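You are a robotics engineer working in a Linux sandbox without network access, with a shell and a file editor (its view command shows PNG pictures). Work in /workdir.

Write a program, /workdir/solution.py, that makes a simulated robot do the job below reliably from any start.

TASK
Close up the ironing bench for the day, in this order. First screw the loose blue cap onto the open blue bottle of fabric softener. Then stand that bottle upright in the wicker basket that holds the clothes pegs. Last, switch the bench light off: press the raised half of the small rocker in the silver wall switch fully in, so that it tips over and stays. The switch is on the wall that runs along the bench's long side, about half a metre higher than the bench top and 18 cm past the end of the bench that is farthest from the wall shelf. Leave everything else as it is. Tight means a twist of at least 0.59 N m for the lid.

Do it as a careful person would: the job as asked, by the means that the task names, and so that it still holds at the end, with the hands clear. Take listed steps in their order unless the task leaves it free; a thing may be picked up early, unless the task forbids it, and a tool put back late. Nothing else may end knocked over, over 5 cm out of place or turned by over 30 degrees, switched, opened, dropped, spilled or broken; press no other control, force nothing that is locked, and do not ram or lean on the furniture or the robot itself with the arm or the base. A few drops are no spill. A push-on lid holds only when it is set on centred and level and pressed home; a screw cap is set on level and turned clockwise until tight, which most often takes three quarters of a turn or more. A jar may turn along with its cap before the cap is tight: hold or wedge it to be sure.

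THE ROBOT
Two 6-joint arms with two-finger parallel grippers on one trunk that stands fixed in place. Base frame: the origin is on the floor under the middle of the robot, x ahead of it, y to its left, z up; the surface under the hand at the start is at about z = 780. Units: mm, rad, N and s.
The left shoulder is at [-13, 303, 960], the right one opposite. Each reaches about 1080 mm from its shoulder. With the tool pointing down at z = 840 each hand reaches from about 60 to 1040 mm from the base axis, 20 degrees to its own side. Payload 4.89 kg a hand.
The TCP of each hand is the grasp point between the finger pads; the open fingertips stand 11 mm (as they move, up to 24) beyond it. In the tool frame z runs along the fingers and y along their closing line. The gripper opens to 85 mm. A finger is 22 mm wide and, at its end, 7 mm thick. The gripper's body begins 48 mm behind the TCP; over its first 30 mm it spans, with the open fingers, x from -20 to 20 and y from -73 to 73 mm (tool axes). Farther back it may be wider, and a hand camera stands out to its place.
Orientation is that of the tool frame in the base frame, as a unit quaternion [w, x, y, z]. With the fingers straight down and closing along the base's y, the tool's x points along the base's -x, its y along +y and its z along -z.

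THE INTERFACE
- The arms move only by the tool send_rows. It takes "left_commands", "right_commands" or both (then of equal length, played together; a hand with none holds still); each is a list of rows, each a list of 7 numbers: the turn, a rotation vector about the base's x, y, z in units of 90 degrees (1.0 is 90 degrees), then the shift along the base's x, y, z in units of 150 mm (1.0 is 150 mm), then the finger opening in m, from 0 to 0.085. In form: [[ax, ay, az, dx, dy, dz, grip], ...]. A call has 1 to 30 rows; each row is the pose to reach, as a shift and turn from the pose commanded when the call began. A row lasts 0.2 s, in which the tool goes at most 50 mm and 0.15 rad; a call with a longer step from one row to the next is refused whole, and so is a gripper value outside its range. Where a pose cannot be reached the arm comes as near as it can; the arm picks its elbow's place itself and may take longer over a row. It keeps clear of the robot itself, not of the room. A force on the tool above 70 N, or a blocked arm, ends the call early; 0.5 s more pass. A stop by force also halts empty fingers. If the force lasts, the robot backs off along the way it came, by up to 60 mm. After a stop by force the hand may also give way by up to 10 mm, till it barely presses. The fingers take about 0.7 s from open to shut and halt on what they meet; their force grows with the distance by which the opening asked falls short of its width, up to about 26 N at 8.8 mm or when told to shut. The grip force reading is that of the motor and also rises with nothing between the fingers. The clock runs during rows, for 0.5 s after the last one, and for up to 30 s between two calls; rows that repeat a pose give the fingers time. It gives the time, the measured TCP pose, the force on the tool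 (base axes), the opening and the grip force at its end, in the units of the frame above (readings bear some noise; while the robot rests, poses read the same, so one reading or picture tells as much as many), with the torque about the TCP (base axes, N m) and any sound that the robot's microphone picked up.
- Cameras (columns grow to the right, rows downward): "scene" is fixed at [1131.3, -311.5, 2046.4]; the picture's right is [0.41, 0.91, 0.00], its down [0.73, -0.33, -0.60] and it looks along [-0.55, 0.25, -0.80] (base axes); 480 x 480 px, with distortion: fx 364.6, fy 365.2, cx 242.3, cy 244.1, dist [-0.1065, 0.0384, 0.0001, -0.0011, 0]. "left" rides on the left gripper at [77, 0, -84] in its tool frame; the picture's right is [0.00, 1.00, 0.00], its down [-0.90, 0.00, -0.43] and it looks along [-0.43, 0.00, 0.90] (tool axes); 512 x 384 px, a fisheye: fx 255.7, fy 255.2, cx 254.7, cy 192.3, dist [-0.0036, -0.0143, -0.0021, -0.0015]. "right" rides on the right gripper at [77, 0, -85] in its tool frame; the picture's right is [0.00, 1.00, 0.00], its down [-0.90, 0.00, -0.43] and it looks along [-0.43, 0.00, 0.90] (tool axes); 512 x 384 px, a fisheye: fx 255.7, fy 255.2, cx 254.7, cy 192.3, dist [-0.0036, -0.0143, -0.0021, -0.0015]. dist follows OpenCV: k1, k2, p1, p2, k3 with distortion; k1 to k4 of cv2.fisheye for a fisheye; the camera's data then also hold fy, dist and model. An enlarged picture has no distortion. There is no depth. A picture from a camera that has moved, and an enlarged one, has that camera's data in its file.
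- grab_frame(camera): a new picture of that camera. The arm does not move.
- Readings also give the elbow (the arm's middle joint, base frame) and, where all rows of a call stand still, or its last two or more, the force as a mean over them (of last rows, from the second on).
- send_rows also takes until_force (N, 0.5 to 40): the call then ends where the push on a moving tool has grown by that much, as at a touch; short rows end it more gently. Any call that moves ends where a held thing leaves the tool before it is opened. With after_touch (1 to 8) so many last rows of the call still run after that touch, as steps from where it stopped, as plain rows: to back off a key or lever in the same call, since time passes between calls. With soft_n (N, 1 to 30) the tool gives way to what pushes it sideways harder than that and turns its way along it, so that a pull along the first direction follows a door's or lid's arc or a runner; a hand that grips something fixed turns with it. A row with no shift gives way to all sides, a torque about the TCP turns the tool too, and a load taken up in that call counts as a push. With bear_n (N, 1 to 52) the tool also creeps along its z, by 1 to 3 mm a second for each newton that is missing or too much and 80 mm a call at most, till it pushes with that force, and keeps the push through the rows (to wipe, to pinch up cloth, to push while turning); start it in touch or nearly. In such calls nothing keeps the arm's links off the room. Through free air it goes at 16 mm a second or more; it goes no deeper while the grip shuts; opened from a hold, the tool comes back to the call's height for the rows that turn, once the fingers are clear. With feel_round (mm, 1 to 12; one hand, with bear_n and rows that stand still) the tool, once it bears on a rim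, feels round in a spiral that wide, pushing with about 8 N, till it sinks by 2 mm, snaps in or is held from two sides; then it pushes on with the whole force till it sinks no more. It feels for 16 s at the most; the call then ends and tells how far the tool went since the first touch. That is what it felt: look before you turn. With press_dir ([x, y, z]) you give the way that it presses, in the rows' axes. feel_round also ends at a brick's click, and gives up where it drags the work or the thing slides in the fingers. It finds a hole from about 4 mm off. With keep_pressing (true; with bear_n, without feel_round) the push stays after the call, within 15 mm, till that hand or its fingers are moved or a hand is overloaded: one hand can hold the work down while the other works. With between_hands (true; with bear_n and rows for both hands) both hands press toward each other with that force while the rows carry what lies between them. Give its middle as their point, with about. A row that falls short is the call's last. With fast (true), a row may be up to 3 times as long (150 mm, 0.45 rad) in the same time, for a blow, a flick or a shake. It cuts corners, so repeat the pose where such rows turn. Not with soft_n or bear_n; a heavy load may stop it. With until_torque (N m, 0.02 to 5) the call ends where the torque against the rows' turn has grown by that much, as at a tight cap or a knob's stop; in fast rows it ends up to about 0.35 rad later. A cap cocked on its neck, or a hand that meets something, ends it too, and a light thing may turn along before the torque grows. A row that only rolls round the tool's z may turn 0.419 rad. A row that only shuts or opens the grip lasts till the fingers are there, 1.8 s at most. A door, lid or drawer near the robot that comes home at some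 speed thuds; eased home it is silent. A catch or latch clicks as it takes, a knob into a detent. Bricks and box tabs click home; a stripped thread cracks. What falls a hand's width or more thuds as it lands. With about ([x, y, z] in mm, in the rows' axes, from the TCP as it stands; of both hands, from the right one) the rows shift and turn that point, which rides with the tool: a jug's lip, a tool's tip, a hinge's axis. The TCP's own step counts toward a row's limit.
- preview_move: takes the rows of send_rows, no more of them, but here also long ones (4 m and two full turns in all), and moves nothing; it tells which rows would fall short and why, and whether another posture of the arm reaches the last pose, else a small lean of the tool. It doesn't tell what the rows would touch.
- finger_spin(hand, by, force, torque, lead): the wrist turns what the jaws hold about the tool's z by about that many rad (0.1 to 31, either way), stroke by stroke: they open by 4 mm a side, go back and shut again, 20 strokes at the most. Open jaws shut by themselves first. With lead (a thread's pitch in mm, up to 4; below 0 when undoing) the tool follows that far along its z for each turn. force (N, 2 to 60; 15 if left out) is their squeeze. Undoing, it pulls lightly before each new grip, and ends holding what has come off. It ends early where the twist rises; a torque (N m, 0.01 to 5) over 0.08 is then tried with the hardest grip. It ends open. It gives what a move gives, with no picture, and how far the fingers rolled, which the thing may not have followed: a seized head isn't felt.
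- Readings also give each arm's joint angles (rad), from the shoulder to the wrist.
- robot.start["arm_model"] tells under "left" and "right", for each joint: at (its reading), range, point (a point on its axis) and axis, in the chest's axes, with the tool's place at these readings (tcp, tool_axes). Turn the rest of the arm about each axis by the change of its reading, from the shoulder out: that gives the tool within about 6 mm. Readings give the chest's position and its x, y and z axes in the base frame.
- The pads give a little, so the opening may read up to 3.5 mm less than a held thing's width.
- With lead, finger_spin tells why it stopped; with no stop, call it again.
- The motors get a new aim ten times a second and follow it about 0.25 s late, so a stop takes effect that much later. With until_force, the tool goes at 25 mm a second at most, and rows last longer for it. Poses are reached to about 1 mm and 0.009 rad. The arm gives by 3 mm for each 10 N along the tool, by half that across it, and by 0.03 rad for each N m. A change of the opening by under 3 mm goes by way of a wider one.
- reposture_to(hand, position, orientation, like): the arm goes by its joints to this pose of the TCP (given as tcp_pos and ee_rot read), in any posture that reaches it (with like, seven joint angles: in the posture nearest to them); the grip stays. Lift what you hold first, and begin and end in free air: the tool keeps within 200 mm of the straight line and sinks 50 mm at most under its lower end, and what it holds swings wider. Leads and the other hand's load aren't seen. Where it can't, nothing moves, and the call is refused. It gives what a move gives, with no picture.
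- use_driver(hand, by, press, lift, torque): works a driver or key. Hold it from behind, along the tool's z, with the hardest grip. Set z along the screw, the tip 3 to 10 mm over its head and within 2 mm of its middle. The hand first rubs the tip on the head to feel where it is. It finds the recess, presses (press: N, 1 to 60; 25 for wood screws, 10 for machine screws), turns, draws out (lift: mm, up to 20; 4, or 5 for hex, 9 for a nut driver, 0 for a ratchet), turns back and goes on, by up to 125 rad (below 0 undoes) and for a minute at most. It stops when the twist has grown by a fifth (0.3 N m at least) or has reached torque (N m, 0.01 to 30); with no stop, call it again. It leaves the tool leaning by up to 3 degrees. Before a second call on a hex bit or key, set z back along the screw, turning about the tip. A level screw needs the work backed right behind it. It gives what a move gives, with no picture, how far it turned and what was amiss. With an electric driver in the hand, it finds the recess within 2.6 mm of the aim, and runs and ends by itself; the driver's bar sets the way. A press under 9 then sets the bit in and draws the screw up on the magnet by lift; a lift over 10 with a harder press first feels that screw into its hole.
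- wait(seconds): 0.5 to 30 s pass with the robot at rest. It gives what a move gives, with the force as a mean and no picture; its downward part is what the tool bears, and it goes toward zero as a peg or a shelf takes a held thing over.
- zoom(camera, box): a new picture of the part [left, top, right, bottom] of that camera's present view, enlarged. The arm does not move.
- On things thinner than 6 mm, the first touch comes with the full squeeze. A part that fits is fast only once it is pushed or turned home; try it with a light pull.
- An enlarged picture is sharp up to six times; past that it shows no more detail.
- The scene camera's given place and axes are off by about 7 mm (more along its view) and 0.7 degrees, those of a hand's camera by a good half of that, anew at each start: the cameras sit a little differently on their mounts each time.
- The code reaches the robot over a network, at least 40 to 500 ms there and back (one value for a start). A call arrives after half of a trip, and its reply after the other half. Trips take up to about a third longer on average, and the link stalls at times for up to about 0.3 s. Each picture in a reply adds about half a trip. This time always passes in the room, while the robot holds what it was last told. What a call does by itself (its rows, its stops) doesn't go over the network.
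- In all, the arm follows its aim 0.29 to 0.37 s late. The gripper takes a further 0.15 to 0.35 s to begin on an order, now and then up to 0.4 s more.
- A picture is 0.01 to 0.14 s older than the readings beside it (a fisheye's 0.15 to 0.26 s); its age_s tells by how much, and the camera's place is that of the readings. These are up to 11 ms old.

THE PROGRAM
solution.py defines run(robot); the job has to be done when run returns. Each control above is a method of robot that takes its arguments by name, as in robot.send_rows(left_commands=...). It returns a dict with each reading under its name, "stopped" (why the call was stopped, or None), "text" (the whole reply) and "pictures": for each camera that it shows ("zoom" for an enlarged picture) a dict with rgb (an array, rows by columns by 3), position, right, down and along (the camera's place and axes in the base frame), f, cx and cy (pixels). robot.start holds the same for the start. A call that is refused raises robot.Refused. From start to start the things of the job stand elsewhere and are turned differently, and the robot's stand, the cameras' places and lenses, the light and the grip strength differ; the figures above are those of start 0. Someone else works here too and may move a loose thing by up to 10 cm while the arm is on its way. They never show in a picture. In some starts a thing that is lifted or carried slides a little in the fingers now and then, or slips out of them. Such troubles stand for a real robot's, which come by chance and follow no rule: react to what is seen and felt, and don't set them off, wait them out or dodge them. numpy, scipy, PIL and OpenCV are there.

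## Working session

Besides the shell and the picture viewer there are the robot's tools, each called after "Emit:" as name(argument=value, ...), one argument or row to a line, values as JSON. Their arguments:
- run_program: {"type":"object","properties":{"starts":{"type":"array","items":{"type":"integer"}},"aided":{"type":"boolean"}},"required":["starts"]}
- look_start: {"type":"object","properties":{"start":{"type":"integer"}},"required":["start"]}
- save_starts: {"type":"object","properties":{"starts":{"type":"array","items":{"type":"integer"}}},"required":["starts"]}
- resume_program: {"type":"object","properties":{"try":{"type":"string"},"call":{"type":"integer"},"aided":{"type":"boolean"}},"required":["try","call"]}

Start 0 reads:
time: 0.0
left_tcp_pos: [383.2, 60.3, 1426.6]
left_ee_rot: [0.0, 0.0, 1.0, 0.0]
left_contact_force: [0.2, -0.6, -0.8]
left_wrist_torque: [-0.03, 0.0, 0.01]
left_grip_width: 85.0
left_grasp_force: 0.2
left_joint angles: [0.559, 0.262, 0.0, 0.447, 0.709, 1.571, 0.557]
left_elbow: [151.8, 356.7, 1370.7]
right_tcp_pos: [318.7, -221.4, 1426.2]
right_ee_rot: [0.0, 0.0, 1.0, 0.0]
right_contact_force: [-0.3, 0.8, -0.4]
right_wrist_torque: [-0.02, 0.02, 0.0]
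right_grip_width: 85.4
right_grasp_force: 0.0
right_joint angles: [0.232, -0.161, 0.0, 0.904, 0.744, 1.571, 0.232]
right_elbow: [-8.9, -428.1, 1378.7]
chest position: [-0.0, -0.1, 960.0]
chest axes: [[1.0, -0.0002, 0.0], [0.0002, 1.0, 0.0], [0.0, 0.0, 1.0]]
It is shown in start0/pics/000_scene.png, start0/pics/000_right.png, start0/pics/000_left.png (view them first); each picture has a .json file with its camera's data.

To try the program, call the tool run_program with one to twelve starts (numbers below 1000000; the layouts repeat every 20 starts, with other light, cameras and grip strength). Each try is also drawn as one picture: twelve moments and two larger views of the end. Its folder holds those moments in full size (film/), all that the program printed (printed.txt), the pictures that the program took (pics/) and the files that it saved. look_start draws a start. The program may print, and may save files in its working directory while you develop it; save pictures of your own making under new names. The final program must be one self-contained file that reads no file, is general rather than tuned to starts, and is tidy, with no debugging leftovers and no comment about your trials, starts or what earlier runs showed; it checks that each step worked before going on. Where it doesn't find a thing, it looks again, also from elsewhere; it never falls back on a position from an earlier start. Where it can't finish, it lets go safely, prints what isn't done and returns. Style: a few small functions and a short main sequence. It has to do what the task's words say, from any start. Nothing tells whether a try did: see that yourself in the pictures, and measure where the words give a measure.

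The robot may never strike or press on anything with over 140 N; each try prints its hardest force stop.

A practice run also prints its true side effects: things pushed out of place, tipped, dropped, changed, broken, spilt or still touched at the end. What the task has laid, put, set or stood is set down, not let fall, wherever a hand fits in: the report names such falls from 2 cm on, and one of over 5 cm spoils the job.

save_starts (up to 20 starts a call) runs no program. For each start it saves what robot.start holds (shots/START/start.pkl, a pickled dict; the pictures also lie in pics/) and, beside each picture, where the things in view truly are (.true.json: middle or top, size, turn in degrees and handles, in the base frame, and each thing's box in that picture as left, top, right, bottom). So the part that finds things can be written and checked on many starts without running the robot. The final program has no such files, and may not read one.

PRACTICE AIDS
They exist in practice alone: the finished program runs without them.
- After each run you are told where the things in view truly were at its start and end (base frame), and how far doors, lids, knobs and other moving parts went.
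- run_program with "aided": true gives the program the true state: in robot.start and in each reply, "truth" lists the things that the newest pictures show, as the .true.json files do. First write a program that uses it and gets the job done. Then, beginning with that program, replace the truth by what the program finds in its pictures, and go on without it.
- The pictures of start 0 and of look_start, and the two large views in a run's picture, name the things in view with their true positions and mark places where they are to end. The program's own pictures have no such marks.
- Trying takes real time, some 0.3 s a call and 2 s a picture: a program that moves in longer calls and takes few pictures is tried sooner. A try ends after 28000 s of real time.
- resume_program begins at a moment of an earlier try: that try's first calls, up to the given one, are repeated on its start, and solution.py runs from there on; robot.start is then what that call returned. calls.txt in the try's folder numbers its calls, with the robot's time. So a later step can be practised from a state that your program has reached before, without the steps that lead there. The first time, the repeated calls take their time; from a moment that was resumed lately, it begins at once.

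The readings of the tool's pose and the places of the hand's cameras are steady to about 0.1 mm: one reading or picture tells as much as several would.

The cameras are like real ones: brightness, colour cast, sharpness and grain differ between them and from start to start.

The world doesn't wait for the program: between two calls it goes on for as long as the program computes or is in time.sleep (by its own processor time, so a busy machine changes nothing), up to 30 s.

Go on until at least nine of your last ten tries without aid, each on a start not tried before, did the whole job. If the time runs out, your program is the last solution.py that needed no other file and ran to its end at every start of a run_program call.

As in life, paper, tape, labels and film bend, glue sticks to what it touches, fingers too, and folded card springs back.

```bash
cd /workdir; ls -laR . | head -50; cat start0/pics/*.json; nproc; free -g; python3 -c "import cv2, scipy, numpy; print(cv2.__version__, scipy.__version__, numpy.__version__)"
```

```text
.:
total 16
drwxr-xr-x  4 agent agent 4096 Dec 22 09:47 .
drwxr-xr-x 22 root  root  4096 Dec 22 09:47 ..
drwxr-xr-x  2 agent agent 4096 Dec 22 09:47 pics
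drwxr-xr-x  3 agent agent 4096 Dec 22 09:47 start0

./pics:
total 8
drwxr-xr-x 2 agent agent 4096 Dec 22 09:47 .
drwxr-xr-x 4 agent agent 4096 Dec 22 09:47 ..

./start0:
total 12
drwxr-xr-x 3 agent agent 4096 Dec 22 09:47 .
drwxr-xr-x 4 agent agent 4096 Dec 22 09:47 ..
drwxr-xr-x 2 agent agent 4096 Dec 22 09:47 pics

./start0/pics:
total 824
drwxr-xr-x 2 agent agent   4096 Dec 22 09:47 .
drwxr-xr-x 3 agent agent   4096 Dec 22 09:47 ..
-rw-r--r-- 1 agent agent    268 Jan  1  1970 000_left.json
-rw-r--r-- 1 agent agent 241678 Jan  1  1970 000_left.png
-rw-r--r-- 1 agent agent    272 Jan  1  1970 000_right.json
-rw-r--r-- 1 agent agent 265969 Jan  1  1970 000_right.png
-rw-r--r-- 1 agent agent    276 Jan  1  1970 000_scene.json
-rw-r--r-- 1 agent agent 311212 Jan  1  1970 000_scene.png
{"position": [306.0, 60.2, 1511.7], "right": [-0.0005, 1.0, 0.001], "down": [0.9024, -0.0, 0.4309], "along": [0.4309, 0.0011, -0.9024], "f": 255.7, "cx": 254.7, "cy": 192.3, "fy": 255.2, "dist": [-0.0036, -0.0143, -0.0021, -0.0015], "model": "fisheye", "age_s": 0.181}{"position": [241.8, -222.1, 1510.7], "right": [-0.0007, 1.0, 0.0008], "down": [0.9027, 0.0003, 0.4302], "along": [0.4302, 0.001, -0.9027], "f": 255.7, "cx": 254.7, "cy": 192.3, "fy": 255.2, "dist": [-0.0036, -0.0143, -0.0021, -0.0015], "model": "fisheye", "age_s": 0.244}{"position": [1131.3, -311.5, 2046.4], "right": [0.4111, 0.9116, 0.0], "down": [0.7305, -0.3294, -0.5983], "along": [-0.5454, 0.2459, -0.8013], "f": 364.6, "cx": 242.3, "cy": 244.1, "fy": 365.2, "dist": [-0.1065, 0.0384, 0.0001, -0.0011, 0], "model": "radial", "age_s": 0.089}2
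               total        used        free      shared  buff/cache   available
Mem:               3           0           3           0           0           3
Swap:              0           0           0
4.12.0 1.16.1 2.3.5
```

View /workdir/start0/pics/000_scene.png

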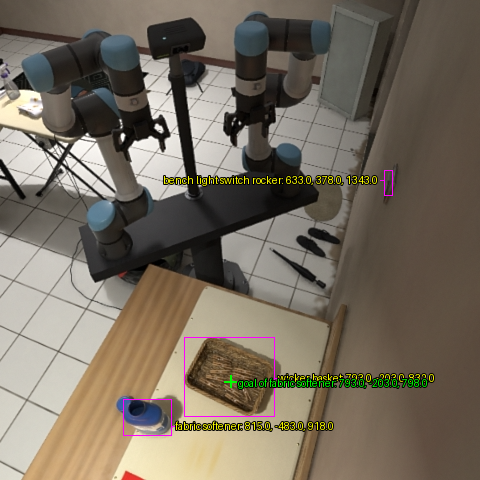

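View /workdir/start0/pics/000_right.png

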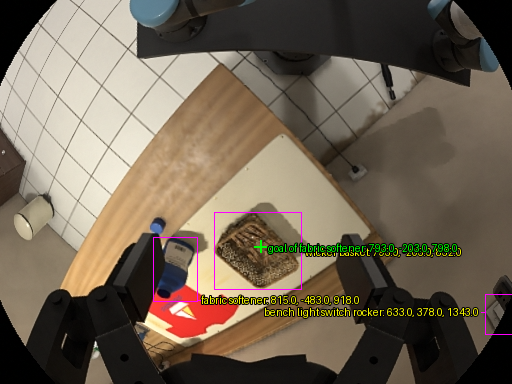

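View /workdir/start0/pics/000_left.png

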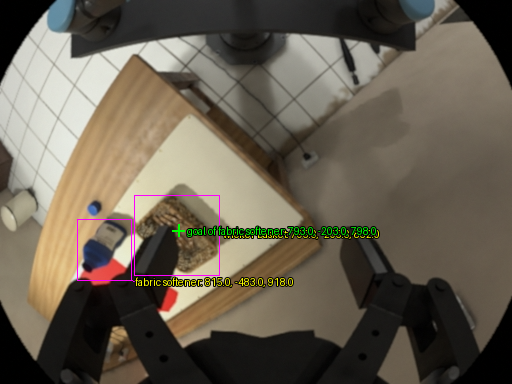

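Emit:
save_starts(
  starts=[0,1,2,3,4,5,6,7,8,9,10,11,12,13,14,15,16,17,18,19],
)

```text
shots/0: start.pkl, pics/000_scene.true.json, pics/000_right.true.json, pics/000_left.true.json
shots/1: start.pkl, pics/000_scene.true.json, pics/000_right.true.json, pics/000_left.true.json
shots/2: start.pkl, pics/000_scene.true.json, pics/000_right.true.json, pics/000_left.true.json
shots/3: start.pkl, pics/000_scene.true.json, pics/000_right.true.json, pics/000_left.true.json
shots/4: start.pkl, pics/000_scene.true.json, pics/000_right.true.json, pics/000_left.true.json
shots/5: start.pkl, pics/000_scene.true.json, pics/000_right.true.json, pics/000_left.true.json
shots/6: start.pkl, pics/000_scene.true.json, pics/000_right.true.json, pics/000_left.true.json
shots/7: start.pkl, pics/000_scene.true.json, pics/000_right.true.json, pics/000_left.true.json
shots/8: start.pkl, pics/000_scene.true.json, pics/000_right.true.json, pics/000_left.true.json
shots/9: start.pkl, pics/000_scene.true.json, pics/000_right.true.json, pics/000_left.true.json
shots/10: start.pkl, pics/000_scene.true.json, pics/000_right.true.json, pics/000_left.true.json
shots/11: start.pkl, pics/000_scene.true.json, pics/000_right.true.json, pics/000_left.true.json
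shots/12: start.pkl, pics/000_scene.true.json, pics/000_right.true.json, pics/000_left.true.json
shots/13: start.pkl, pics/000_scene.true.json, pics/000_right.true.json, pics/000_left.true.json
shots/14: start.pkl, pics/000_scene.true.json, pics/000_right.true.json, pics/000_left.true.json
shots/15: start.pkl, pics/000_scene.true.json, pics/000_right.true.json, pics/000_left.true.json
shots/16: start.pkl, pics/000_scene.true.json, pics/000_right.true.json, pics/000_left.true.json
shots/17: start.pkl, pics/000_scene.true.json, pics/000_right.true.json, pics/000_left.true.json
shots/18: start.pkl, pics/000_scene.true.json, pics/000_right.true.json, pics/000_left.true.json
shots/19: start.pkl, pics/000_scene.true.json, pics/000_right.true.json, pics/000_left.true.json
```

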